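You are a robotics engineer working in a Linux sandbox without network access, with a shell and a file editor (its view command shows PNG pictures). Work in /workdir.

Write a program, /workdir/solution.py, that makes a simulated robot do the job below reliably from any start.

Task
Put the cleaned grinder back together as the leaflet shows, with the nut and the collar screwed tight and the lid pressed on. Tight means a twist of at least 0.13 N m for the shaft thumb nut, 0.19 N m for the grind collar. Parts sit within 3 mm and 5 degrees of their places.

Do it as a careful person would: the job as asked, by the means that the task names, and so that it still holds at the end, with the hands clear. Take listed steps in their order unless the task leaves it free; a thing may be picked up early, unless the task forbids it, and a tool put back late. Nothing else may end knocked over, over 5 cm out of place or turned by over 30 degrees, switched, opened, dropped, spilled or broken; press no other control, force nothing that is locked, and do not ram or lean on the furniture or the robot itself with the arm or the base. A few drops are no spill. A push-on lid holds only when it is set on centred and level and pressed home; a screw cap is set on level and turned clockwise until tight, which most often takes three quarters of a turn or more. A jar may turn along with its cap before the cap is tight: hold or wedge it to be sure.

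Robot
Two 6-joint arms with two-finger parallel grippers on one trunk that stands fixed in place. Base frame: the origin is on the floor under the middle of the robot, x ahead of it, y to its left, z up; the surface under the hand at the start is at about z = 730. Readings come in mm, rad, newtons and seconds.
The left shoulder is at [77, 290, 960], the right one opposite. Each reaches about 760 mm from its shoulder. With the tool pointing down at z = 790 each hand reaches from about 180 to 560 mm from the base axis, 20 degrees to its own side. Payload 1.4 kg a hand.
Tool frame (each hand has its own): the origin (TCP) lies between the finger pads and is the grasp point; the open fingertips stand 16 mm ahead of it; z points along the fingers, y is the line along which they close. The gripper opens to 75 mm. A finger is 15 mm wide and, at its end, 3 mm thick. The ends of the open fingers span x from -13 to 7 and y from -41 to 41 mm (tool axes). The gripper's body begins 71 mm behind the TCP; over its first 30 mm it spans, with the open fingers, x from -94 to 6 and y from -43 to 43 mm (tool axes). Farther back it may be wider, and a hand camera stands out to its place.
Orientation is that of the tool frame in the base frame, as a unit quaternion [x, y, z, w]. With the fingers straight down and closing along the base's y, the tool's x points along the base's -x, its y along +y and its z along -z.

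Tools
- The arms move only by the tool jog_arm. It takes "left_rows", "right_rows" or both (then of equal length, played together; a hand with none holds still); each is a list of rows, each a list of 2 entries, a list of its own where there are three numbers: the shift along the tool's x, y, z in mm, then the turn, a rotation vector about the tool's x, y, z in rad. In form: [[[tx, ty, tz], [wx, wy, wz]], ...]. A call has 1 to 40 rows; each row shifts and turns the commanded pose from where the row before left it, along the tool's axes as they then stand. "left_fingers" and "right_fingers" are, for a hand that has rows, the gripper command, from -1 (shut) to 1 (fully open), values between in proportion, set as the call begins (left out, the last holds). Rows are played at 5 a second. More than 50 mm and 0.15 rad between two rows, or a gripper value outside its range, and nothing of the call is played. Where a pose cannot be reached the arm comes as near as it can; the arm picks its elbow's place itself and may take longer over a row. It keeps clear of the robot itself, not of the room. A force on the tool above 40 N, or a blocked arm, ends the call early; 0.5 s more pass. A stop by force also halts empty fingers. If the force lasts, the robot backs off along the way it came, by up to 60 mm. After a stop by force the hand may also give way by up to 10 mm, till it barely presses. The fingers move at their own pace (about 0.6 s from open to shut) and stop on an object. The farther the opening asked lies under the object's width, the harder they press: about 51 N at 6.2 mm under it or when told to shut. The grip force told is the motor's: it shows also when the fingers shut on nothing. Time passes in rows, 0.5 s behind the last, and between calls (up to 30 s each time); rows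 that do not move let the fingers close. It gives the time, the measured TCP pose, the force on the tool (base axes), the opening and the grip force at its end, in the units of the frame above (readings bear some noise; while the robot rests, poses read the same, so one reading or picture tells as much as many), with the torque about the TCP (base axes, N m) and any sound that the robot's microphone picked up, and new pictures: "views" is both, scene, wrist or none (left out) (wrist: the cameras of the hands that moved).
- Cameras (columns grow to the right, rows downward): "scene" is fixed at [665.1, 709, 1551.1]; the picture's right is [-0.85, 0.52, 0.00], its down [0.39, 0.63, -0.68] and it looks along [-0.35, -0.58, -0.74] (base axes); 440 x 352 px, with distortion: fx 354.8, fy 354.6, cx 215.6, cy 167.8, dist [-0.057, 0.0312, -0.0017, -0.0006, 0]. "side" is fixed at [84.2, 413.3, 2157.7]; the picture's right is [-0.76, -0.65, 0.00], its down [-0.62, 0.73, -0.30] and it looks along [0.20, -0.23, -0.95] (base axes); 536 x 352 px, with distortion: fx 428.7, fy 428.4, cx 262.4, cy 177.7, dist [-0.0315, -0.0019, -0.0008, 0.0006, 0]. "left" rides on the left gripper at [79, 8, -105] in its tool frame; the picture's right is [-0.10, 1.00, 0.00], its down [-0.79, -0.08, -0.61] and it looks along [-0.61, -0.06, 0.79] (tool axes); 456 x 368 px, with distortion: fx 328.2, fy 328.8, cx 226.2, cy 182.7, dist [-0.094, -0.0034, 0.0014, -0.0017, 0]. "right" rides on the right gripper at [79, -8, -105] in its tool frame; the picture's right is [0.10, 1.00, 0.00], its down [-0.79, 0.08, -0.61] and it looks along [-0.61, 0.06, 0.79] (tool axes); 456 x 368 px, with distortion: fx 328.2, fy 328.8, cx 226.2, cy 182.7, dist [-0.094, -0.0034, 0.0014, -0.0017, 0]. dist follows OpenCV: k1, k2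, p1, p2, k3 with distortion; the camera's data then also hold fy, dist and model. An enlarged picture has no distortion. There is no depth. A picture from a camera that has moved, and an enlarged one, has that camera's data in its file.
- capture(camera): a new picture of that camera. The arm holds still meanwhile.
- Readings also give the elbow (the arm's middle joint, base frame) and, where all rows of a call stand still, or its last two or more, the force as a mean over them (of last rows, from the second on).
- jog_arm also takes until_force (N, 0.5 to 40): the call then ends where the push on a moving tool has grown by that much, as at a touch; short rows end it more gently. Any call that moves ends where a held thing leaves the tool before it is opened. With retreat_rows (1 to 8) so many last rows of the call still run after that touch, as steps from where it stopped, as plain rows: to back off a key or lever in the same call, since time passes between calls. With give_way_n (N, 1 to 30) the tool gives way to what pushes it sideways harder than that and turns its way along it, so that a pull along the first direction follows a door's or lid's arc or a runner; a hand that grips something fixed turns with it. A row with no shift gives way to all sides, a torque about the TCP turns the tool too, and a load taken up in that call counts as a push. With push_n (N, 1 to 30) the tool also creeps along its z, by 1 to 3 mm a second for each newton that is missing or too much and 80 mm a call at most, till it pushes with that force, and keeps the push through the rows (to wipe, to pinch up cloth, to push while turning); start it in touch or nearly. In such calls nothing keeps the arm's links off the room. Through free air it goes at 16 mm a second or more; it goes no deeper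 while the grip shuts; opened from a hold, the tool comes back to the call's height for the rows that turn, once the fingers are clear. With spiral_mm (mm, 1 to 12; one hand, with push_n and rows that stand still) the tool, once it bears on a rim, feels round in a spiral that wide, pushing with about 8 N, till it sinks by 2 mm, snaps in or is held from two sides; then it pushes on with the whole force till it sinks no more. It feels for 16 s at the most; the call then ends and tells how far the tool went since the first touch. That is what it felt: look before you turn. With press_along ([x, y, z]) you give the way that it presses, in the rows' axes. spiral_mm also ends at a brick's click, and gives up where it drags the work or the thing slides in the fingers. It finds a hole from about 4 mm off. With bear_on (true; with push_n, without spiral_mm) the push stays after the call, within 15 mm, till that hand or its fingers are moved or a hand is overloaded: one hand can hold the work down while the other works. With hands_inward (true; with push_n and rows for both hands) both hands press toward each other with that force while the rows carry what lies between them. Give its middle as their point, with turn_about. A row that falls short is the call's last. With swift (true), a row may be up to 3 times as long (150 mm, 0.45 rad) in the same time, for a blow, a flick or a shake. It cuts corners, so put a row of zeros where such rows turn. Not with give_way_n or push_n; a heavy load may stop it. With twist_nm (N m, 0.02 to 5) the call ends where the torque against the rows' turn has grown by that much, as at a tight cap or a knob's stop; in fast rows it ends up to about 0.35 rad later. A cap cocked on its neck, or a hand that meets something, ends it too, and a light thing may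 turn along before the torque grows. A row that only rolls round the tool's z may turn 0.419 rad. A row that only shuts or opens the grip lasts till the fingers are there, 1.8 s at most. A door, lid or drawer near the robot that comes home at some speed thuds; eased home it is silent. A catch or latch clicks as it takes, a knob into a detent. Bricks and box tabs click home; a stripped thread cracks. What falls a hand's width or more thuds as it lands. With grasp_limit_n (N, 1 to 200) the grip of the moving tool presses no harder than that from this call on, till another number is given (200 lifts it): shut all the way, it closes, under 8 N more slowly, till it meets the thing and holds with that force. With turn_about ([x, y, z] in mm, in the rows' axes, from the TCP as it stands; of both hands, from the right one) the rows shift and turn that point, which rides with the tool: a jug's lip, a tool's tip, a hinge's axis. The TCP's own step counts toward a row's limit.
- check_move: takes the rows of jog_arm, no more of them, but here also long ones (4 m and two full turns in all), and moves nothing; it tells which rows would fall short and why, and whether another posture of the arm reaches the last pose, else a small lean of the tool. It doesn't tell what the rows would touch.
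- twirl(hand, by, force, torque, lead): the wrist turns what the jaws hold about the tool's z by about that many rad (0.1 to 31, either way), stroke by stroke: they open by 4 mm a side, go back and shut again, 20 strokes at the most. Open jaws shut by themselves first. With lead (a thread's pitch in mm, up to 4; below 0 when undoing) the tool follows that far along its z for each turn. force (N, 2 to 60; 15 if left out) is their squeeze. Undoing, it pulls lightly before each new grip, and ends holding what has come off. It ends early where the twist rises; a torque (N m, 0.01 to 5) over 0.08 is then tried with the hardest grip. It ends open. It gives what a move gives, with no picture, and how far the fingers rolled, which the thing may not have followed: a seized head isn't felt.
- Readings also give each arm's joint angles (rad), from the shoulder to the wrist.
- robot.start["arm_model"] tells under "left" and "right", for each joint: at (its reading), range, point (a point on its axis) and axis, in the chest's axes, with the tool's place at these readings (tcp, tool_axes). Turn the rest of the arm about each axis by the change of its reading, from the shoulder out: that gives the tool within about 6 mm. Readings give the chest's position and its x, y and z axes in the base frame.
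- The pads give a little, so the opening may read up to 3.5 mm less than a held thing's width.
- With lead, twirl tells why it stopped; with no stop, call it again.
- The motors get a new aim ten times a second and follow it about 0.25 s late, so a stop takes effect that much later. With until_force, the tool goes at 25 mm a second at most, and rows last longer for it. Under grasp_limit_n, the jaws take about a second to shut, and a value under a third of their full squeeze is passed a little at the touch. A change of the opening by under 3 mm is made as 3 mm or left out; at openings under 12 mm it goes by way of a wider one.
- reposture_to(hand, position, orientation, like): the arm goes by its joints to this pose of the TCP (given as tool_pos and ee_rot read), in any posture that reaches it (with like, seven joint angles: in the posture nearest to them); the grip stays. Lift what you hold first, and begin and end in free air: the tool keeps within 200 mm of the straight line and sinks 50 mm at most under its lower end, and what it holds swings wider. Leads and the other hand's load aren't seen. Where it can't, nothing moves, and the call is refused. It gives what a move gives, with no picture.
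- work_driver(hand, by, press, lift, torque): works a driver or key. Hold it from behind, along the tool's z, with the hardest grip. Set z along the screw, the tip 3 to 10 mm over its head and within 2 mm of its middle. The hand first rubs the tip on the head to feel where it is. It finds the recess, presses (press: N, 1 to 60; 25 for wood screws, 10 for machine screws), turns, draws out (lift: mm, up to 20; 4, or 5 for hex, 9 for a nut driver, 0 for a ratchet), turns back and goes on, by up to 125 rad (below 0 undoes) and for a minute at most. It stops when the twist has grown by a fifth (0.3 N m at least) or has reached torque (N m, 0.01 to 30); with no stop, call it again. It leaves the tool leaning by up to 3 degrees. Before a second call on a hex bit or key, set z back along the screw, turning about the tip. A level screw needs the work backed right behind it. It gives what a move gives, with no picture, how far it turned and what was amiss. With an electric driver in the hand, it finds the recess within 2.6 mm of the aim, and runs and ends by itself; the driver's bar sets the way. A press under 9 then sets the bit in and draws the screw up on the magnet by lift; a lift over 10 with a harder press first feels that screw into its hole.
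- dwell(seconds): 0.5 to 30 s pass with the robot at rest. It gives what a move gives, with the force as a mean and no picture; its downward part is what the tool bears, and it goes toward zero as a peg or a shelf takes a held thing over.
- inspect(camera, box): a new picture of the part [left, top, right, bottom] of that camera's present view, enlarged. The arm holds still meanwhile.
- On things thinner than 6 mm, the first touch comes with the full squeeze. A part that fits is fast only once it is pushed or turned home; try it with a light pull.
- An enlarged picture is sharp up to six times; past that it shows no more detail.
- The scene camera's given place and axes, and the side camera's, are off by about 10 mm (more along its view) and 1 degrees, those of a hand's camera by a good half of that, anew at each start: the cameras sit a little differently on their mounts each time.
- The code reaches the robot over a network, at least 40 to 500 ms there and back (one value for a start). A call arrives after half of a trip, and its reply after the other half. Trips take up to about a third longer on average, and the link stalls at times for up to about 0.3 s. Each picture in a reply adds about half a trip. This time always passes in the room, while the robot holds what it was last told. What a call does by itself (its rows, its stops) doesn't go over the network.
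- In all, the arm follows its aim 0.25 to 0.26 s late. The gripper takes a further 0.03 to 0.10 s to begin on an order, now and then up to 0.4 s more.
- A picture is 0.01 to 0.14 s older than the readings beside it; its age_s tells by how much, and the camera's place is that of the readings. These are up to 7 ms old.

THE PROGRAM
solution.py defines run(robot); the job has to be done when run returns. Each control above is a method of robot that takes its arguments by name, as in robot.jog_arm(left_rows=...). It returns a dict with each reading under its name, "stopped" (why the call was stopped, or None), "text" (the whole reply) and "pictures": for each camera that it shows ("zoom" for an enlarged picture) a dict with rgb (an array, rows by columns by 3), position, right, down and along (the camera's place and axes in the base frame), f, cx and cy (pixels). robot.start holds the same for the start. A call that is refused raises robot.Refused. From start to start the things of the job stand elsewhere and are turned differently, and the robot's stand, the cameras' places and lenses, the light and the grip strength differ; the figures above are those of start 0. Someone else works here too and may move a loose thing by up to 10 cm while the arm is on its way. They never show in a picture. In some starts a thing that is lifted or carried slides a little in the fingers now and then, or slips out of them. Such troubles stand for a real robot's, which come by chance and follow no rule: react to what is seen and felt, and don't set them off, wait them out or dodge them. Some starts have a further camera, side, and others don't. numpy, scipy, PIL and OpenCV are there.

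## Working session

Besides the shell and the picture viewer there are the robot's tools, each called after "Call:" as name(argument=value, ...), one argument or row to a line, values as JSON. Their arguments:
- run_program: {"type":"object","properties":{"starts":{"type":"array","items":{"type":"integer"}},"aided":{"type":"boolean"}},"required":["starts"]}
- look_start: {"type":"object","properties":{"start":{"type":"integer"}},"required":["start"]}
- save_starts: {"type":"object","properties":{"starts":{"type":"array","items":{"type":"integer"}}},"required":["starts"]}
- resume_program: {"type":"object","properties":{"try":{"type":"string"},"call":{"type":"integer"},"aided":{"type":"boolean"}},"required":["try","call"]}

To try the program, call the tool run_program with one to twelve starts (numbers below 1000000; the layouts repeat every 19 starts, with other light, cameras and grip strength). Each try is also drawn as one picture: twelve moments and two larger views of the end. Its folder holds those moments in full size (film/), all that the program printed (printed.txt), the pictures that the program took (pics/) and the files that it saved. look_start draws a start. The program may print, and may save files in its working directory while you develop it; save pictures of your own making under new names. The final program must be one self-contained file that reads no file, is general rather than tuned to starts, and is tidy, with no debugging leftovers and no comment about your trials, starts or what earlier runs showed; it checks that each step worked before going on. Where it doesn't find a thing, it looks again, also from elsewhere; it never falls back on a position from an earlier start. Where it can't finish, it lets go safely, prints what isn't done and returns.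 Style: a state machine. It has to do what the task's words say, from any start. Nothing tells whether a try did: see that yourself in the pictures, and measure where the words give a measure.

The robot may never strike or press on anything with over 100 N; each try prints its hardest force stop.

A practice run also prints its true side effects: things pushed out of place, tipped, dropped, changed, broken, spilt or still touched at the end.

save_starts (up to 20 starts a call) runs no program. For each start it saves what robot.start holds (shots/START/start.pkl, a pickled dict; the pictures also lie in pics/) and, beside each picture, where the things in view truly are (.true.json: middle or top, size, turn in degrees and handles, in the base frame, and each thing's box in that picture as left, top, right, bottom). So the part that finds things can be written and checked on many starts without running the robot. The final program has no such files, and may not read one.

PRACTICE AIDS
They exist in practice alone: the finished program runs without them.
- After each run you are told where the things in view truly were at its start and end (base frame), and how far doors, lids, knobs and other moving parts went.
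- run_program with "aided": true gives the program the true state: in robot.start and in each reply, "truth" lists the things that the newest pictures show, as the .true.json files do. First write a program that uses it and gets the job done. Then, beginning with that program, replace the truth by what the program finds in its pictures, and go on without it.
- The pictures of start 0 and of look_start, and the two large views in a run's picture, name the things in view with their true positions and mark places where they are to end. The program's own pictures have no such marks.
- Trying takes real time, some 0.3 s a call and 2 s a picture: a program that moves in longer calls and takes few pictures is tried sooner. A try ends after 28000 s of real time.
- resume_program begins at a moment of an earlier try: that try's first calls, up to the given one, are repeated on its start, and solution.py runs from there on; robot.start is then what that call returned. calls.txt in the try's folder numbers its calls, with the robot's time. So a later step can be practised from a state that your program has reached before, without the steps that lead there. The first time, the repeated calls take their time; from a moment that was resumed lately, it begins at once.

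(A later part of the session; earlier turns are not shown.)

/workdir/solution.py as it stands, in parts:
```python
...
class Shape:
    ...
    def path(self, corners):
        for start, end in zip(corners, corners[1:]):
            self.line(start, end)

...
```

Call:
run_program(
  starts=[97,98,100,102,103,106,107,108,109,112],
  aided=false,
)

```text
start 97: the program ran to its end; ended at 1634 s after 889 calls; force stops 0; side effects: none; picture: runs/055_start97/film.png
truly, at the start (base frame, mm): blue grinder body middle [336.0, -18.0, 822.0], turned -105.0 degrees; catch cup middle [499.0, 49.0, 769.0], turned -75.0 degrees; grinder chute middle [257.0, 111.0, 741.0], turned -151.0 degrees; brass sweeper middle [609.0, 326.0, 746.0], turned 51.0 degrees; cone burr middle [598.0, 236.0, 748.0], turned -168.0 degrees; white spacer middle [430.0, 370.0, 750.0], turned -90.0 degrees; carrier spring middle [426.0, 240.0, 747.0], turned 47.0 degrees; carrier spring middle [488.0, 166.0, 747.0], turned -54.0 degrees; carrier spring middle [435.0, 164.0, 747.0], turned -15.0 degrees; red burr carrier middle [550.0, 165.0, 752.0], turned -90.0 degrees; ring burr middle [482.0, 381.0, 751.0], turned 176.0 degrees; orange bean guard middle [603.0, -283.0, 755.0], turned -24.0 degrees; blue hopper middle [324.0, -309.0, 758.0], turned -168.0 degrees; rubber bellows middle [479.0, -175.0, 759.0], turned 61.0 degrees; shaft thumb nut middle [547.0, 401.0, 746.0], turned -128.0 degrees; grind collar middle [365.0, -155.0, 762.0], turned -90.0 degrees
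truly, at the end (base frame, mm): blue grinder body middle [335.0, -17.0, 822.0], turned -105.0 degrees; catch cup middle [287.0, -5.0, 785.0], turned 155.0 degrees; grinder chute middle [302.0, -9.0, 841.0], turned -105.0 degrees; brass sweeper middle [368.0, -27.0, 874.0], turned 0.0 degrees; cone burr middle [367.0, -26.0, 888.0], turned 149.0 degrees; white spacer middle [366.0, -26.0, 898.0], turned -152.0 degrees; carrier spring middle [401.0, -35.0, 877.0], turned -74.0 degrees; carrier spring middle [359.0, 7.0, 873.0], turned -40.0 degrees; carrier spring middle [344.0, -51.0, 873.0], turned -37.0 degrees; red burr carrier middle [372.0, -28.0, 886.0], turned -105.0 degrees; ring burr middle [365.0, -26.0, 891.0], turned 129.0 degrees; orange bean guard middle [365.0, -25.0, 921.0], turned 20.0 degrees; blue hopper middle [364.0, -25.0, 934.0], turned -122.0 degrees; rubber bellows middle [362.0, -24.0, 965.0], turned 97.0 degrees; shaft thumb nut middle [366.0, -26.0, 906.0], turned 151.0 degrees; grind collar middle [367.0, -26.0, 902.0], turned 119.0 degrees
The cup is in its place.
The chute is in its place.
The sweeper is in its place.
The cone is in its place.
The spacer is in its place.
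The nut is in its place.
The spring is in its place.
The spring is in its place.
The spring is in its place.
The carrier is in its place.
The ring is in its place.
The collar is in its place.
The guard is in its place.
The hopper is in its place.
The bellows is in its place.
The lid is in its place.

start 98: the program ran to its end; ended at 1317 s after 936 calls; force stops 0; side effects: none; picture: runs/055_start98/film.png
truly, at the start (base frame, mm): blue grinder body middle [286.0, 77.0, 822.0], turned -86.0 degrees; catch cup middle [345.0, 211.0, 769.0], turned 178.0 degrees; grinder chute middle [260.0, 258.0, 757.0], turned 22.0 degrees; brass sweeper middle [311.0, 603.0, 736.0], turned 32.0 degrees; cone burr middle [230.0, 364.0, 744.0], turned -80.0 degrees; white spacer middle [380.0, 470.0, 750.0], turned -90.0 degrees; carrier spring middle [446.0, 339.0, 747.0], turned -164.0 degrees; carrier spring middle [434.0, 221.0, 747.0], turned 31.0 degrees; carrier spring middle [499.0, 285.0, 747.0], turned 176.0 degrees; red burr carrier middle [487.0, 222.0, 752.0], turned -89.0 degrees; ring burr middle [436.0, 512.0, 751.0], turned 156.0 degrees; orange bean guard middle [546.0, -207.0, 755.0], turned 74.0 degrees; blue hopper middle [307.0, -318.0, 758.0], turned -91.0 degrees; rubber bellows middle [413.0, -107.0, 759.0], turned 75.0 degrees; shaft thumb nut middle [341.0, 422.0, 746.0], turned 95.0 degrees; grind collar middle [462.0, 14.0, 762.0], turned 60.0 degrees
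truly, at the end (base frame, mm): blue grinder body middle [286.0, 78.0, 822.0], turned -86.0 degrees; catch cup middle [237.0, 74.0, 785.0], turned 56.0 degrees; grinder chute middle [252.0, 75.0, 841.0], turned -86.0 degrees; brass sweeper middle [320.0, 79.0, 874.0], turned -41.0 degrees; cone burr middle [320.0, 80.0, 888.0], turned -37.0 degrees; white spacer middle [319.0, 79.0, 898.0], turned -163.0 degrees; carrier spring middle [305.0, 49.0, 873.0], turned 162.0 degrees; carrier spring middle [355.0, 82.0, 877.0], turned -54.0 degrees; carrier spring middle [300.0, 109.0, 873.0], turned 47.0 degrees; red burr carrier middle [324.0, 81.0, 886.0], turned -85.0 degrees; ring burr middle [318.0, 79.0, 891.0], turned 94.0 degrees; orange bean guard middle [317.0, 80.0, 921.0], turned 106.0 degrees; blue hopper middle [316.0, 80.0, 934.0], turned -41.0 degrees; rubber bellows middle [314.0, 80.0, 965.0], turned 75.0 degrees; shaft thumb nut middle [318.0, 80.0, 906.0], turned 12.0 degrees; grind collar middle [318.0, 80.0, 902.0], turned -93.0 degrees
Setback: the cup is not where it was.
The cup is in its place.
The chute is in its place.
The sweeper is in its place.
The cone is in its place.
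The spacer is in its place.
The nut is in its place.
The spring is in its place.
The spring is in its place.
The spring is in its place.
The carrier is in its place.
The ring is in its place.
The collar is in its place.
The guard is in its place.
The hopper is in its place.
The bellows is in its place.
The lid is in its place.

start 100: the program ran to its end; ended at 1387 s after 925 calls; force stops 0; side effects: none; picture: runs/055_start100/film.png
truly, at the start (base frame, mm): blue grinder body middle [477.0, 45.0, 827.0], turned -90.0 degrees; catch cup middle [429.0, 161.0, 769.0], turned -138.0 degrees; grinder chute middle [302.0, 195.0, 741.0], turned -177.0 degrees; brass sweeper middle [344.0, 427.0, 746.0], turned -87.0 degrees; cone burr middle [566.0, 398.0, 748.0], turned 152.0 degrees; white spacer middle [480.0, 420.0, 750.0], turned -90.0 degrees; carrier spring middle [544.0, 217.0, 747.0], turned -147.0 degrees; carrier spring middle [476.0, 265.0, 747.0], turned -15.0 degrees; carrier spring middle [481.0, 300.0, 747.0], turned 26.0 degrees; red burr carrier middle [591.0, 156.0, 752.0], turned 93.0 degrees; ring burr middle [446.0, 487.0, 746.0], turned -177.0 degrees; orange bean guard middle [614.0, -284.0, 755.0], turned 63.0 degrees; blue hopper middle [381.0, -303.0, 758.0], turned -18.0 degrees; rubber bellows middle [523.0, -169.0, 759.0], turned -166.0 degrees; shaft thumb nut middle [508.0, 522.0, 736.0], turned 24.0 degrees; grind collar middle [415.0, -105.0, 762.0], turned -90.0 degrees
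truly, at the end (base frame, mm): blue grinder body middle [477.0, 46.0, 827.0], turned -91.0 degrees; catch cup middle [426.0, 46.0, 793.0], turned -115.0 degrees; grinder chute middle [444.0, 46.0, 848.0], turned -91.0 degrees; brass sweeper middle [515.0, 45.0, 876.0], turned -151.0 degrees; cone burr middle [515.0, 46.0, 890.0], turned 109.0 degrees; white spacer middle [515.0, 46.0, 901.0], turned -136.0 degrees; carrier spring middle [498.0, 76.0, 877.0], turned 22.0 degrees; red burr carrier middle [512.0, 50.0, 888.0], turned 28.0 degrees; ring burr middle [514.0, 45.0, 894.0], turned 61.0 degrees; orange bean guard middle [515.0, 46.0, 924.0], turned 89.0 degrees; blue hopper middle [514.0, 45.0, 937.0], turned 48.0 degrees; rubber bellows middle [514.0, 46.0, 968.0], turned -130.0 degrees; shaft thumb nut middle [515.0, 45.0, 909.0], turned -52.0 degrees; grind collar middle [515.0, 45.0, 905.0], turned -88.0 degrees; walnut bellows lid middle [514.0, 46.0, 993.0], turned 3.0 degrees
The cup is in its place.
The chute is in its place.
The sweeper is in its place.
The cone is in its place.
The spacer is in its place.
The nut is in its place.
The spring is in its place.
The spring is in its place.
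The spring is in its place.
The carrier is in its place.
The ring is in its place.
The collar is in its place.
The guard is in its place.
Setback: the right arm was stopped: stopped in row 5 (right hand): the held thing left the tool; the commanded pose is now the measured one.
The hopper is in its place.
The bellows is in its place.
The lid is in its place.

start 102: the program ran to its end; ended at 1811 s after 1096 calls; force stops 0; side effects: none; picture: runs/055_start102/film.png
truly, at the start (base frame, mm): blue grinder body middle [313.0, -20.0, 827.0], turned -91.0 degrees; catch cup middle [318.0, 86.0, 769.0], turned -47.0 degrees; grinder chute middle [207.0, 203.0, 757.0], turned 138.0 degrees; brass sweeper middle [211.0, 424.0, 736.0], turned 117.0 degrees; cone burr middle [363.0, 276.0, 748.0], turned -31.0 degrees; white spacer middle [325.0, 355.0, 750.0], turned -91.0 degrees; carrier spring middle [417.0, 77.0, 747.0], turned -23.0 degrees; carrier spring middle [279.0, 237.0, 747.0], turned 149.0 degrees; carrier spring middle [391.0, 110.0, 747.0], turned 26.0 degrees; red burr carrier middle [349.0, 179.0, 752.0], turned -88.0 degrees; ring burr middle [348.0, 426.0, 741.0], turned -57.0 degrees; orange bean guard middle [182.0, -314.0, 755.0], turned -90.0 degrees; blue hopper middle [266.0, -391.0, 758.0], turned 19.0 degrees; rubber bellows middle [420.0, -240.0, 759.0], turned -74.0 degrees; shaft thumb nut middle [422.0, 291.0, 746.0], turned -173.0 degrees; grind collar middle [280.0, -165.0, 762.0], turned 176.0 degrees
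truly, at the end (base frame, mm): blue grinder body middle [312.0, -19.0, 827.0], turned -91.0 degrees; catch cup middle [261.0, -17.0, 793.0], turned -108.0 degrees; grinder chute middle [280.0, -18.0, 848.0], turned -91.0 degrees; brass sweeper middle [351.0, -21.0, 876.0], turned 102.0 degrees; cone burr middle [350.0, -21.0, 890.0], turned -82.0 degrees; white spacer middle [351.0, -20.0, 901.0], turned -155.0 degrees; carrier spring middle [385.0, -21.0, 877.0], turned -113.0 degrees; carrier spring middle [334.0, 10.0, 877.0], turned 104.0 degrees; carrier spring middle [332.0, -51.0, 877.0], turned 29.0 degrees; red burr carrier middle [355.0, -20.0, 888.0], turned -91.0 degrees; ring burr middle [349.0, -20.0, 894.0], turned -159.0 degrees; orange bean guard middle [350.0, -20.0, 923.0], turned -147.0 degrees; blue hopper middle [350.0, -20.0, 937.0], turned 89.0 degrees; rubber bellows middle [350.0, -20.0, 968.0], turned -50.0 degrees; shaft thumb nut middle [350.0, -20.0, 909.0], turned 116.0 degrees; grind collar middle [350.0, -20.0, 904.0], turned 10.0 degrees
The cup is in its place.
Setback: the left arm was stopped: out of reach.
The chute is in its place.
The sweeper is in its place.
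The cone is in its place.
The spacer is in its place.
The nut is in its place.
The spring is in its place.
The spring is in its place.
The spring is in its place.
The carrier is in its place.
The ring is in its place.
The collar is in its place.
The guard is in its place.
The hopper is in its place.
The bellows is in its place.
The lid is in its place.

start 103: the program ran to its end; ended at 2182 s after 1320 calls; force stops 0; side effects: none; picture: runs/055_start103/film.png
truly, at the start (base frame, mm): blue grinder body middle [567.0, -31.0, 822.0], turned 8.0 degrees; catch cup middle [494.0, 117.0, 769.0], turned 87.0 degrees; grinder chute middle [226.0, 22.0, 755.0], turned 134.0 degrees; brass sweeper middle [231.0, 357.0, 743.0], turned -121.0 degrees; cone burr middle [439.0, 322.0, 748.0], turned -63.0 degrees; white spacer middle [380.0, 420.0, 750.0], turned -90.0 degrees; carrier spring middle [380.0, 173.0, 747.0], turned -120.0 degrees; carrier spring middle [319.0, 229.0, 747.0], turned 142.0 degrees; carrier spring middle [425.0, 198.0, 747.0], turned -99.0 degrees; red burr carrier middle [487.0, 234.0, 752.0], turned -84.0 degrees; ring burr middle [438.0, 490.0, 741.0], turned -110.0 degrees; orange bean guard middle [393.0, -228.0, 755.0], turned 13.0 degrees; blue hopper middle [241.0, -233.0, 758.0], turned -170.0 degrees; rubber bellows middle [409.0, -78.0, 759.0], turned -114.0 degrees; shaft thumb nut middle [244.0, 438.0, 746.0], turned -176.0 degrees; grind collar middle [306.0, -134.0, 762.0], turned -12.0 degrees
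truly, at the end (base frame, mm): blue grinder body middle [567.0, -31.0, 822.0], turned 7.0 degrees; catch cup middle [570.0, -81.0, 788.0], turned 104.0 degrees; grinder chute middle [574.0, -63.0, 843.0], turned 7.0 degrees; brass sweeper middle [568.0, 8.0, 871.0], turned 143.0 degrees; cone burr middle [570.0, 9.0, 885.0], turned -113.0 degrees; white spacer middle [572.0, 9.0, 895.0], turned -69.0 degrees; carrier spring middle [541.0, -13.0, 875.0], turned -121.0 degrees; carrier spring middle [564.0, 43.0, 872.0], turned 90.0 degrees; carrier spring middle [600.0, -6.0, 868.0], turned -103.0 degrees; red burr carrier middle [575.0, 6.0, 882.0], turned -111.0 degrees; ring burr middle [571.0, 9.0, 888.0], turned 166.0 degrees; orange bean guard middle [574.0, 9.0, 918.0], turned 47.0 degrees; blue hopper middle [576.0, 10.0, 932.0], turned -94.0 degrees; rubber bellows middle [579.0, 10.0, 962.0], turned -97.0 degrees; grind collar middle [572.0, 8.0, 899.0], turned 25.0 degrees; walnut bellows lid middle [582.0, 11.0, 987.0], turned 84.0 degrees
The cup is in its place.
The chute is in its place.
The sweeper is in its place.
Setback: the cone is not where it was.
The cone is in its place.
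Setback: the spacer does not go in.
The spacer is in its place.
The nut is in its place.
The spring is in its place.
The spring is in its place.
The spring is in its place.
The carrier is in its place.
The ring is in its place.
The collar is in its place.
The guard is in its place.
The hopper is in its place.
The bellows is in its place.
The lid is in its place.

start 106: the program ran to its end; ended at 1639 s after 1046 calls; force stops 0; side effects: none; picture: runs/055_start106/film.png
truly, at the start (base frame, mm): blue grinder body middle [377.0, -5.0, 827.0], turned -90.0 degrees; catch cup middle [352.0, 194.0, 769.0], turned -95.0 degrees; grinder chute middle [494.0, -8.0, 757.0], turned 177.0 degrees; brass sweeper middle [221.0, 369.0, 741.0], turned 139.0 degrees; cone burr middle [314.0, 322.0, 748.0], turned -79.0 degrees; white spacer middle [380.0, 370.0, 750.0], turned -90.0 degrees; carrier spring middle [339.0, 262.0, 747.0], turned -48.0 degrees; carrier spring middle [455.0, 119.0, 747.0], turned 48.0 degrees; carrier spring middle [389.0, 141.0, 747.0], turned -172.0 degrees; red burr carrier middle [482.0, 179.0, 752.0], turned -169.0 degrees; ring burr middle [492.0, 410.0, 751.0], turned -111.0 degrees; orange bean guard middle [227.0, -267.0, 751.0], turned 127.0 degrees; blue hopper middle [357.0, -307.0, 758.0], turned -165.0 degrees; rubber bellows middle [435.0, -216.0, 759.0], turned 87.0 degrees; shaft thumb nut middle [222.0, 292.0, 736.0], turned -46.0 degrees; grind collar middle [328.0, -134.0, 762.0], turned -72.0 degrees
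truly, at the end (base frame, mm): blue grinder body middle [377.0, -5.0, 827.0], turned -90.0 degrees; catch cup middle [325.0, -5.0, 793.0], turned -58.0 degrees; grinder chute middle [344.0, -4.0, 848.0], turned -90.0 degrees; brass sweeper middle [415.0, -5.0, 876.0], turned -15.0 degrees; cone burr middle [414.0, -5.0, 890.0], turned -117.0 degrees; white spacer middle [414.0, -5.0, 901.0], turned -138.0 degrees; carrier spring middle [398.0, 25.0, 877.0], turned -122.0 degrees; carrier spring middle [449.0, -5.0, 877.0], turned -16.0 degrees; carrier spring middle [397.0, -35.0, 877.0], turned -154.0 degrees; red burr carrier middle [412.0, -10.0, 888.0], turned 148.0 degrees; ring burr middle [415.0, -5.0, 894.0], turned -157.0 degrees; orange bean guard middle [414.0, -5.0, 924.0], turned -78.0 degrees; blue hopper middle [414.0, -4.0, 937.0], turned -125.0 degrees; rubber bellows middle [414.0, -4.0, 968.0], turned 117.0 degrees; shaft thumb nut middle [415.0, -5.0, 909.0], turned -67.0 degrees; grind collar middle [415.0, -5.0, 905.0], turned -51.0 degrees
The cup is in its place.
Setback: no clear way for the left arm.
The chute is in its place.
The sweeper is in its place.
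Setback: the cone is not where it was.
The cone is in its place.
The spacer is in its place.
The nut is in its place.
The spring is in its place.
The spring is in its place.
The spring is in its place.
The carrier is in its place.
The ring is in its place.
The collar is in its place.
The guard is in its place.
The hopper is in its place.
The bellows is in its place.
The lid is in its place.

start 107: the program ran to its end; ended at 1655 s after 961 calls; force stops 0; side effects: none; picture: runs/055_start107/film.png
truly, at the start (base frame, mm): blue grinder body middle [282.0, -138.0, 827.0], turned 86.0 degrees; catch cup middle [332.0, 129.0, 769.0], turned 171.0 degrees; grinder chute middle [178.0, -26.0, 741.0], turned -30.0 degrees; brass sweeper middle [426.0, 234.0, 746.0], turned 159.0 degrees; cone burr middle [337.0, 191.0, 748.0], turned -176.0 degrees; white spacer middle [336.0, 267.0, 750.0], turned -90.0 degrees; carrier spring middle [306.0, 38.0, 747.0], turned 119.0 degrees; carrier spring middle [408.0, -20.0, 747.0], turned -32.0 degrees; carrier spring middle [294.0, 76.0, 747.0], turned 162.0 degrees; red burr carrier middle [452.0, 78.0, 752.0], turned -54.0 degrees; ring burr middle [381.0, 323.0, 748.0], turned 98.0 degrees; orange bean guard middle [186.0, -364.0, 752.0], turned 139.0 degrees; blue hopper middle [314.0, -540.0, 755.0], turned -31.0 degrees; rubber bellows middle [486.0, -256.0, 759.0], turned 64.0 degrees; shaft thumb nut middle [200.0, 197.0, 746.0], turned 97.0 degrees; grind collar middle [272.0, -258.0, 762.0], turned -90.0 degrees
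truly, at the end (base frame, mm): blue grinder body middle [281.0, -140.0, 827.0], turned 85.0 degrees; catch cup middle [332.0, -144.0, 793.0], turned 141.0 degrees; grinder chute middle [314.0, -143.0, 848.0], turned 85.0 degrees; brass sweeper middle [243.0, -135.0, 876.0], turned 114.0 degrees; cone burr middle [243.0, -136.0, 890.0], turned 143.0 degrees; white spacer middle [244.0, -136.0, 901.0], turned -158.0 degrees; carrier spring middle [209.0, -134.0, 877.0], turned 81.0 degrees; carrier spring middle [264.0, -108.0, 877.0], turned -37.0 degrees; carrier spring middle [258.0, -168.0, 877.0], turned 134.0 degrees; red burr carrier middle [246.0, -131.0, 888.0], turned -34.0 degrees; ring burr middle [243.0, -135.0, 894.0], turned 12.0 degrees; blue hopper middle [243.0, -136.0, 937.0], turned 86.0 degrees; rubber bellows middle [243.0, -137.0, 968.0], turned 107.0 degrees; grind collar middle [244.0, -136.0, 904.0], turned 126.0 degrees; walnut bellows lid middle [243.0, -136.0, 992.0], turned 174.0 degrees; grinder parts board middle [357.0, -108.0, 749.0], turned -90.0 degrees
The cup is in its place.
Setback: the right arm was stopped: stopped in row 4 (right hand): the held thing left the tool; the commanded pose is now the measured one.
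Setback: the chute is not where it was.
The chute is in its place.
The sweeper is in its place.
The cone is in its place.
The spacer is in its place.
The nut is in its place.
The spring is in its place.
The spring is in its place.
The spring is in its place.
The carrier is in its place.
The ring is in its place.
The collar is in its place.
The guard is in its place.
The hopper is in its place.
The bellows is in its place.
The lid is in its place.

start 108: the program ran to its end; ended at 1673 s after 1220 calls; force stops 0; side effects: none; picture: runs/055_start108/film.png
truly, at the start (base frame, mm): blue grinder body middle [433.0, 23.0, 827.0], turned 87.0 degrees; catch cup middle [276.0, 141.0, 769.0], turned 115.0 degrees; grinder chute middle [208.0, 222.0, 757.0], turned 9.0 degrees; brass sweeper middle [193.0, 393.0, 746.0], turned 53.0 degrees; cone burr middle [347.0, 430.0, 743.0], turned -149.0 degrees; white spacer middle [330.0, 370.0, 750.0], turned -90.0 degrees; carrier spring middle [395.0, 222.0, 747.0], turned 169.0 degrees; carrier spring middle [348.0, 254.0, 747.0], turned -2.0 degrees; carrier spring middle [358.0, 209.0, 747.0], turned -15.0 degrees; red burr carrier middle [451.0, 141.0, 752.0], turned -1.0 degrees; ring burr middle [518.0, 302.0, 749.0], turned -85.0 degrees; orange bean guard middle [408.0, -419.0, 755.0], turned 64.0 degrees; blue hopper middle [283.0, -291.0, 758.0], turned 169.0 degrees; rubber bellows middle [504.0, -103.0, 759.0], turned -167.0 degrees; shaft thumb nut middle [444.0, 333.0, 746.0], turned 73.0 degrees; grind collar middle [292.0, -177.0, 762.0], turned -71.0 degrees
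truly, at the end (base frame, mm): blue grinder body middle [433.0, 23.0, 827.0], turned 87.0 degrees; catch cup middle [483.0, 20.0, 793.0], turned 109.0 degrees; grinder chute middle [466.0, 21.0, 848.0], turned 87.0 degrees; brass sweeper middle [395.0, 25.0, 876.0], turned 102.0 degrees; cone burr middle [395.0, 26.0, 890.0], turned 101.0 degrees; white spacer middle [395.0, 25.0, 901.0], turned -140.0 degrees; carrier spring middle [361.0, 28.0, 877.0], turned 104.0 degrees; carrier spring middle [411.0, -5.0, 877.0], turned -19.0 degrees; carrier spring middle [414.0, 54.0, 877.0], turned -43.0 degrees; red burr carrier middle [398.0, 30.0, 888.0], turned -32.0 degrees; ring burr middle [394.0, 25.0, 894.0], turned -110.0 degrees; orange bean guard middle [396.0, 26.0, 923.0], turned 120.0 degrees; blue hopper middle [395.0, 25.0, 937.0], turned 155.0 degrees; rubber bellows middle [395.0, 25.0, 968.0], turned -143.0 degrees; shaft thumb nut middle [395.0, 25.0, 909.0], turned 17.0 degrees; grind collar middle [395.0, 25.0, 904.0], turned 142.0 degrees
Setback: not found: lid.
Setback: not found: lid.
Setback: not found: lid.
The cup is in its place.
The chute is in its place.
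The sweeper is in its place.
The cone is in its place.
The spacer is in its place.
The nut is in its place.
Setback: the spring is not where it was.
The spring is in its place.
The spring is in its place.
The spring is in its place.
The carrier is in its place.
The ring is in its place.
The collar is in its place.
The guard is in its place.
The hopper is in its place.
Setback: the right arm cannot reach there.
The bellows is in its place.
Setback: the left arm was stopped: stopped in row 12 (left hand): the held thing left the tool; the commanded pose is now the measured one.
The lid is in its place.

start 109: the program ran to its end; ended at 1399 s after 868 calls; force stops 0; side effects: none; picture: runs/055_start109/film.png
truly, at the start (base frame, mm): blue grinder body middle [321.0, 93.0, 827.0], turned -110.0 degrees; catch cup middle [300.0, 225.0, 769.0], turned -90.0 degrees; grinder chute middle [243.0, 271.0, 757.0], turned 176.0 degrees; brass sweeper middle [373.0, 574.0, 736.0], turned -82.0 degrees; cone burr middle [566.0, 379.0, 746.0], turned -89.0 degrees; white spacer middle [380.0, 470.0, 750.0], turned -90.0 degrees; carrier spring middle [365.0, 222.0, 747.0], turned -23.0 degrees; carrier spring middle [372.0, 356.0, 747.0], turned 131.0 degrees; carrier spring middle [463.0, 154.0, 747.0], turned -176.0 degrees; red burr carrier middle [505.0, 250.0, 752.0], turned -104.0 degrees; ring burr middle [454.0, 391.0, 751.0], turned 36.0 degrees; orange bean guard middle [268.0, -219.0, 755.0], turned -137.0 degrees; blue hopper middle [268.0, -306.0, 758.0], turned 19.0 degrees; rubber bellows middle [417.0, -61.0, 759.0], turned 146.0 degrees; shaft thumb nut middle [441.0, 501.0, 746.0], turned -114.0 degrees; grind collar middle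 [315.0, -55.0, 762.0], turned -90.0 degrees
truly, at the end (base frame, mm): blue grinder body middle [322.0, 93.0, 827.0], turned -111.0 degrees; catch cup middle [274.0, 110.0, 793.0], turned -44.0 degrees; grinder chute middle [291.0, 104.0, 848.0], turned -111.0 degrees; brass sweeper middle [357.0, 79.0, 876.0], turned -156.0 degrees; cone burr middle [358.0, 80.0, 890.0], turned -136.0 degrees; white spacer middle [358.0, 80.0, 901.0], turned -159.0 degrees; carrier spring middle [352.0, 114.0, 877.0], turned -5.0 degrees; carrier spring middle [330.0, 58.0, 877.0], turned 75.0 degrees; carrier spring middle [390.0, 68.0, 877.0], turned -170.0 degrees; red burr carrier middle [362.0, 78.0, 888.0], turned -111.0 degrees; ring burr middle [357.0, 80.0, 894.0], turned -14.0 degrees; orange bean guard middle [358.0, 80.0, 924.0], turned -100.0 degrees; blue hopper middle [357.0, 81.0, 937.0], turned 20.0 degrees; rubber bellows middle [357.0, 82.0, 968.0], turned 159.0 degrees; shaft thumb nut middle [357.0, 80.0, 909.0], turned 175.0 degrees; grind collar middle [357.0, 80.0, 905.0], turned -68.0 degrees
Setback: the cup is not where it was.
The cup is in its place.
The chute is in its place.
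The sweeper is in its place.
The cone is in its place.
The spacer is in its place.
The nut is in its place.
The spring is in its place.
The spring is in its place.
The spring is in its place.
The carrier is in its place.
The ring is in its place.
The collar is in its place.
The guard is in its place.
The hopper is in its place.
The bellows is in its place.
The lid is in its place.

start 112: the program ran to its end; ended at 1463 s after 1002 calls; force stops 1, the hardest at 41 N; side effects: none; picture: runs/055_start112/film.png
truly, at the start (base frame, mm): blue grinder body middle [488.0, -38.0, 827.0], turned -122.0 degrees; catch cup middle [322.0, 85.0, 769.0], turned 72.0 degrees; grinder chute middle [218.0, 66.0, 755.0], turned 37.0 degrees; brass sweeper middle [241.0, 283.0, 746.0], turned 46.0 degrees; cone burr middle [273.0, 431.0, 744.0], turned 136.0 degrees; white spacer middle [370.0, 374.0, 750.0], turned -90.0 degrees; carrier spring middle [478.0, 98.0, 747.0], turned 102.0 degrees; carrier spring middle [449.0, 69.0, 747.0], turned 99.0 degrees; carrier spring middle [332.0, 203.0, 747.0], turned -156.0 degrees; red burr carrier middle [492.0, 169.0, 752.0], turned -90.0 degrees; ring burr middle [512.0, 258.0, 751.0], turned 165.0 degrees; orange bean guard middle [322.0, -285.0, 755.0], turned 116.0 degrees; blue hopper middle [415.0, -393.0, 758.0], turned -117.0 degrees; rubber bellows middle [417.0, -227.0, 759.0], turned -111.0 degrees; shaft thumb nut middle [429.0, 342.0, 746.0], turned -120.0 degrees; grind collar middle [309.0, -152.0, 762.0], turned -90.0 degrees
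truly, at the end (base frame, mm): blue grinder body middle [488.0, -38.0, 827.0], turned -123.0 degrees; catch cup middle [442.0, -12.0, 797.0], turned 71.0 degrees; grinder chute middle [463.0, -18.0, 850.0], turned -123.0 degrees; brass sweeper middle [526.0, -55.0, 873.0], turned -18.0 degrees; cone burr middle [528.0, -54.0, 887.0], turned 8.0 degrees; white spacer middle [529.0, -53.0, 898.0], turned -137.0 degrees; carrier spring middle [496.0, -71.0, 879.0], turned 89.0 degrees; carrier spring middle [528.0, -21.0, 871.0], turned 130.0 degrees; carrier spring middle [556.0, -74.0, 872.0], turned -177.0 degrees; red burr carrier middle [532.0, -57.0, 884.0], turned -122.0 degrees; ring burr middle [529.0, -53.0, 891.0], turned 139.0 degrees; orange bean guard middle [532.0, -51.0, 920.0], turned 106.0 degrees; blue hopper middle [534.0, -50.0, 933.0], turned -67.0 degrees; rubber bellows middle [538.0, -49.0, 964.0], turned -96.0 degrees; shaft thumb nut middle [530.0, -53.0, 905.0], turned -173.0 degrees; grind collar middle [529.0, -53.0, 901.0], turned 172.0 degrees
The cup is in its place.
The chute is in its place.
The sweeper is in its place.
The cone is in its place.
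The spacer is in its place.
The nut is in its place.
The spring is in its place.
The spring is in its place.
The spring is in its place.
Setback: the carrier cannot be seated as it is held.
The carrier is in its place.
The ring is in its place.
The collar is in its place.
The guard is in its place.
The hopper is in its place.
The bellows is in its place.
The lid is in its place.
```

```bash
cd /workdir; cmp solution.py bak/solution_055.py && echo same; python3 - <<'E'
import glob,os
from PIL import Image, ImageDraw
ds=sorted(glob.glob('/workdir/runs/055_start*'))
o=Image.new('RGB',(4*400,3*320))
for i,d in enumerate(ds):
    f=sorted(glob.glob(d+'/film/*.png'))[-1]
    m=Image.open(f).crop((70,0,570,400)).resize((400,320),Image.LANCZOS); ImageDraw.Draw(m).text((5,5),os.path.basename(d),fill=(255,255,0))
    o.paste(m,(i%4*400,i//4*320))
o.paste(Image.open('/workdir/runs/055_start108/film/00_0s.png').crop((70,0,570,400)).resize((400,320),Image.LANCZOS),(800,640))
o.save('/workdir/tmp/a.png')
E
```

```text
same
```

View /workdir/tmp/a.png

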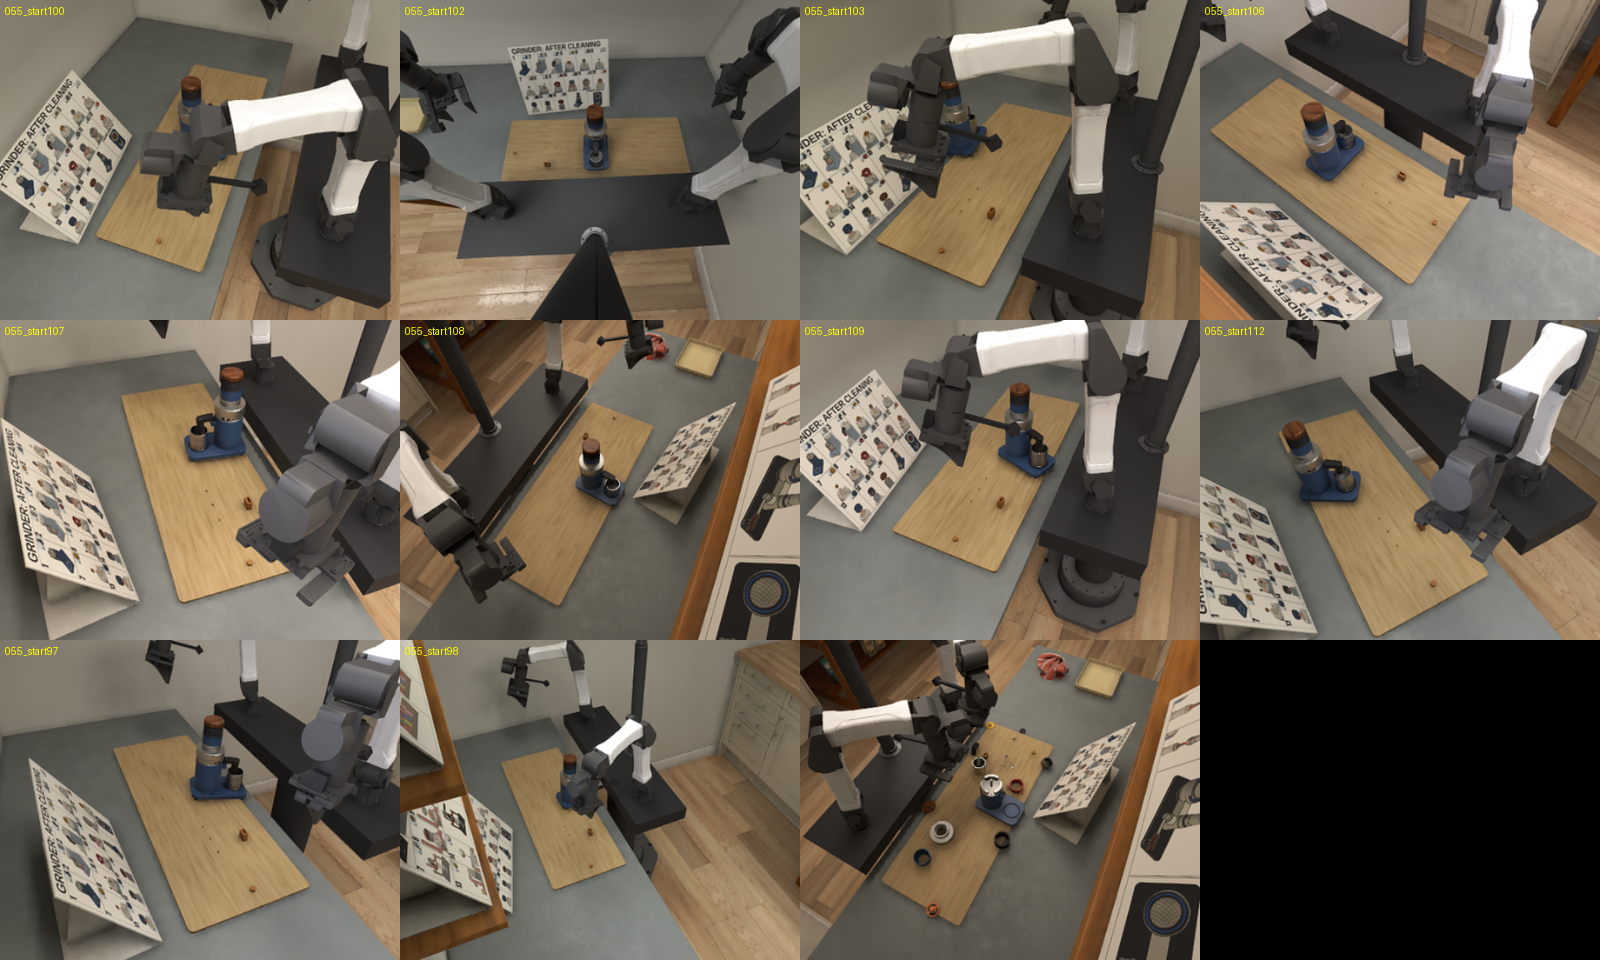

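```bash
cd /workdir && cmp solution.py bak/solution_055.py && echo same && wc -l solution.py && python3 -m py_compile solution.py && echo compiles && grep -nE "open\(|pickle|np\.load|np\.save|imwrite|imread|truth|\.save\(|import os|import json" solution.py | head -20; grep -niE "#.*(start [0-9]|trial|earlier run|debug|todo)" solution.py | head; sed -n 1,40p solution.py; ls
```

```text
same
3012 solution.py
compiles
"""Put the cleaned coffee grinder back together as its leaflet shows.

Lengths are in mm and angles in rad.  Poses are 4 x 4 matrices in the base frame.
"""
import contextlib
import copy
import functools
import itertools
import math
from dataclasses import dataclass

import cv2
import numpy as np
from scipy import linalg, ndimage
from scipy.spatial import ConvexHull
from scipy.spatial.distance import cdist
from scipy.spatial.transform import Rotation

UP = np.array([0.0, 0.0, 1.0])
DEG = math.pi / 180
RANDOM = np.random.default_rng(1)


# ---------------------------------------------------------------- geometry

def rotation(vector):
    return cv2.Rodrigues(np.array(vector, float))[0]


def rotvec(matrix):
    return Rotation.from_matrix(matrix[:3, :3]).as_rotvec()


def pose(turn=None, place=(0, 0, 0)):
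    result = np.eye(4)
    if turn is not None:
        result[:3, :3] = turn
    result[:3, 3] = place
    return result

__pycache__
bak
dbg.txt
dev
pics
runs
shots
solution.py
src
start0
tmp
truth_all.txt
```

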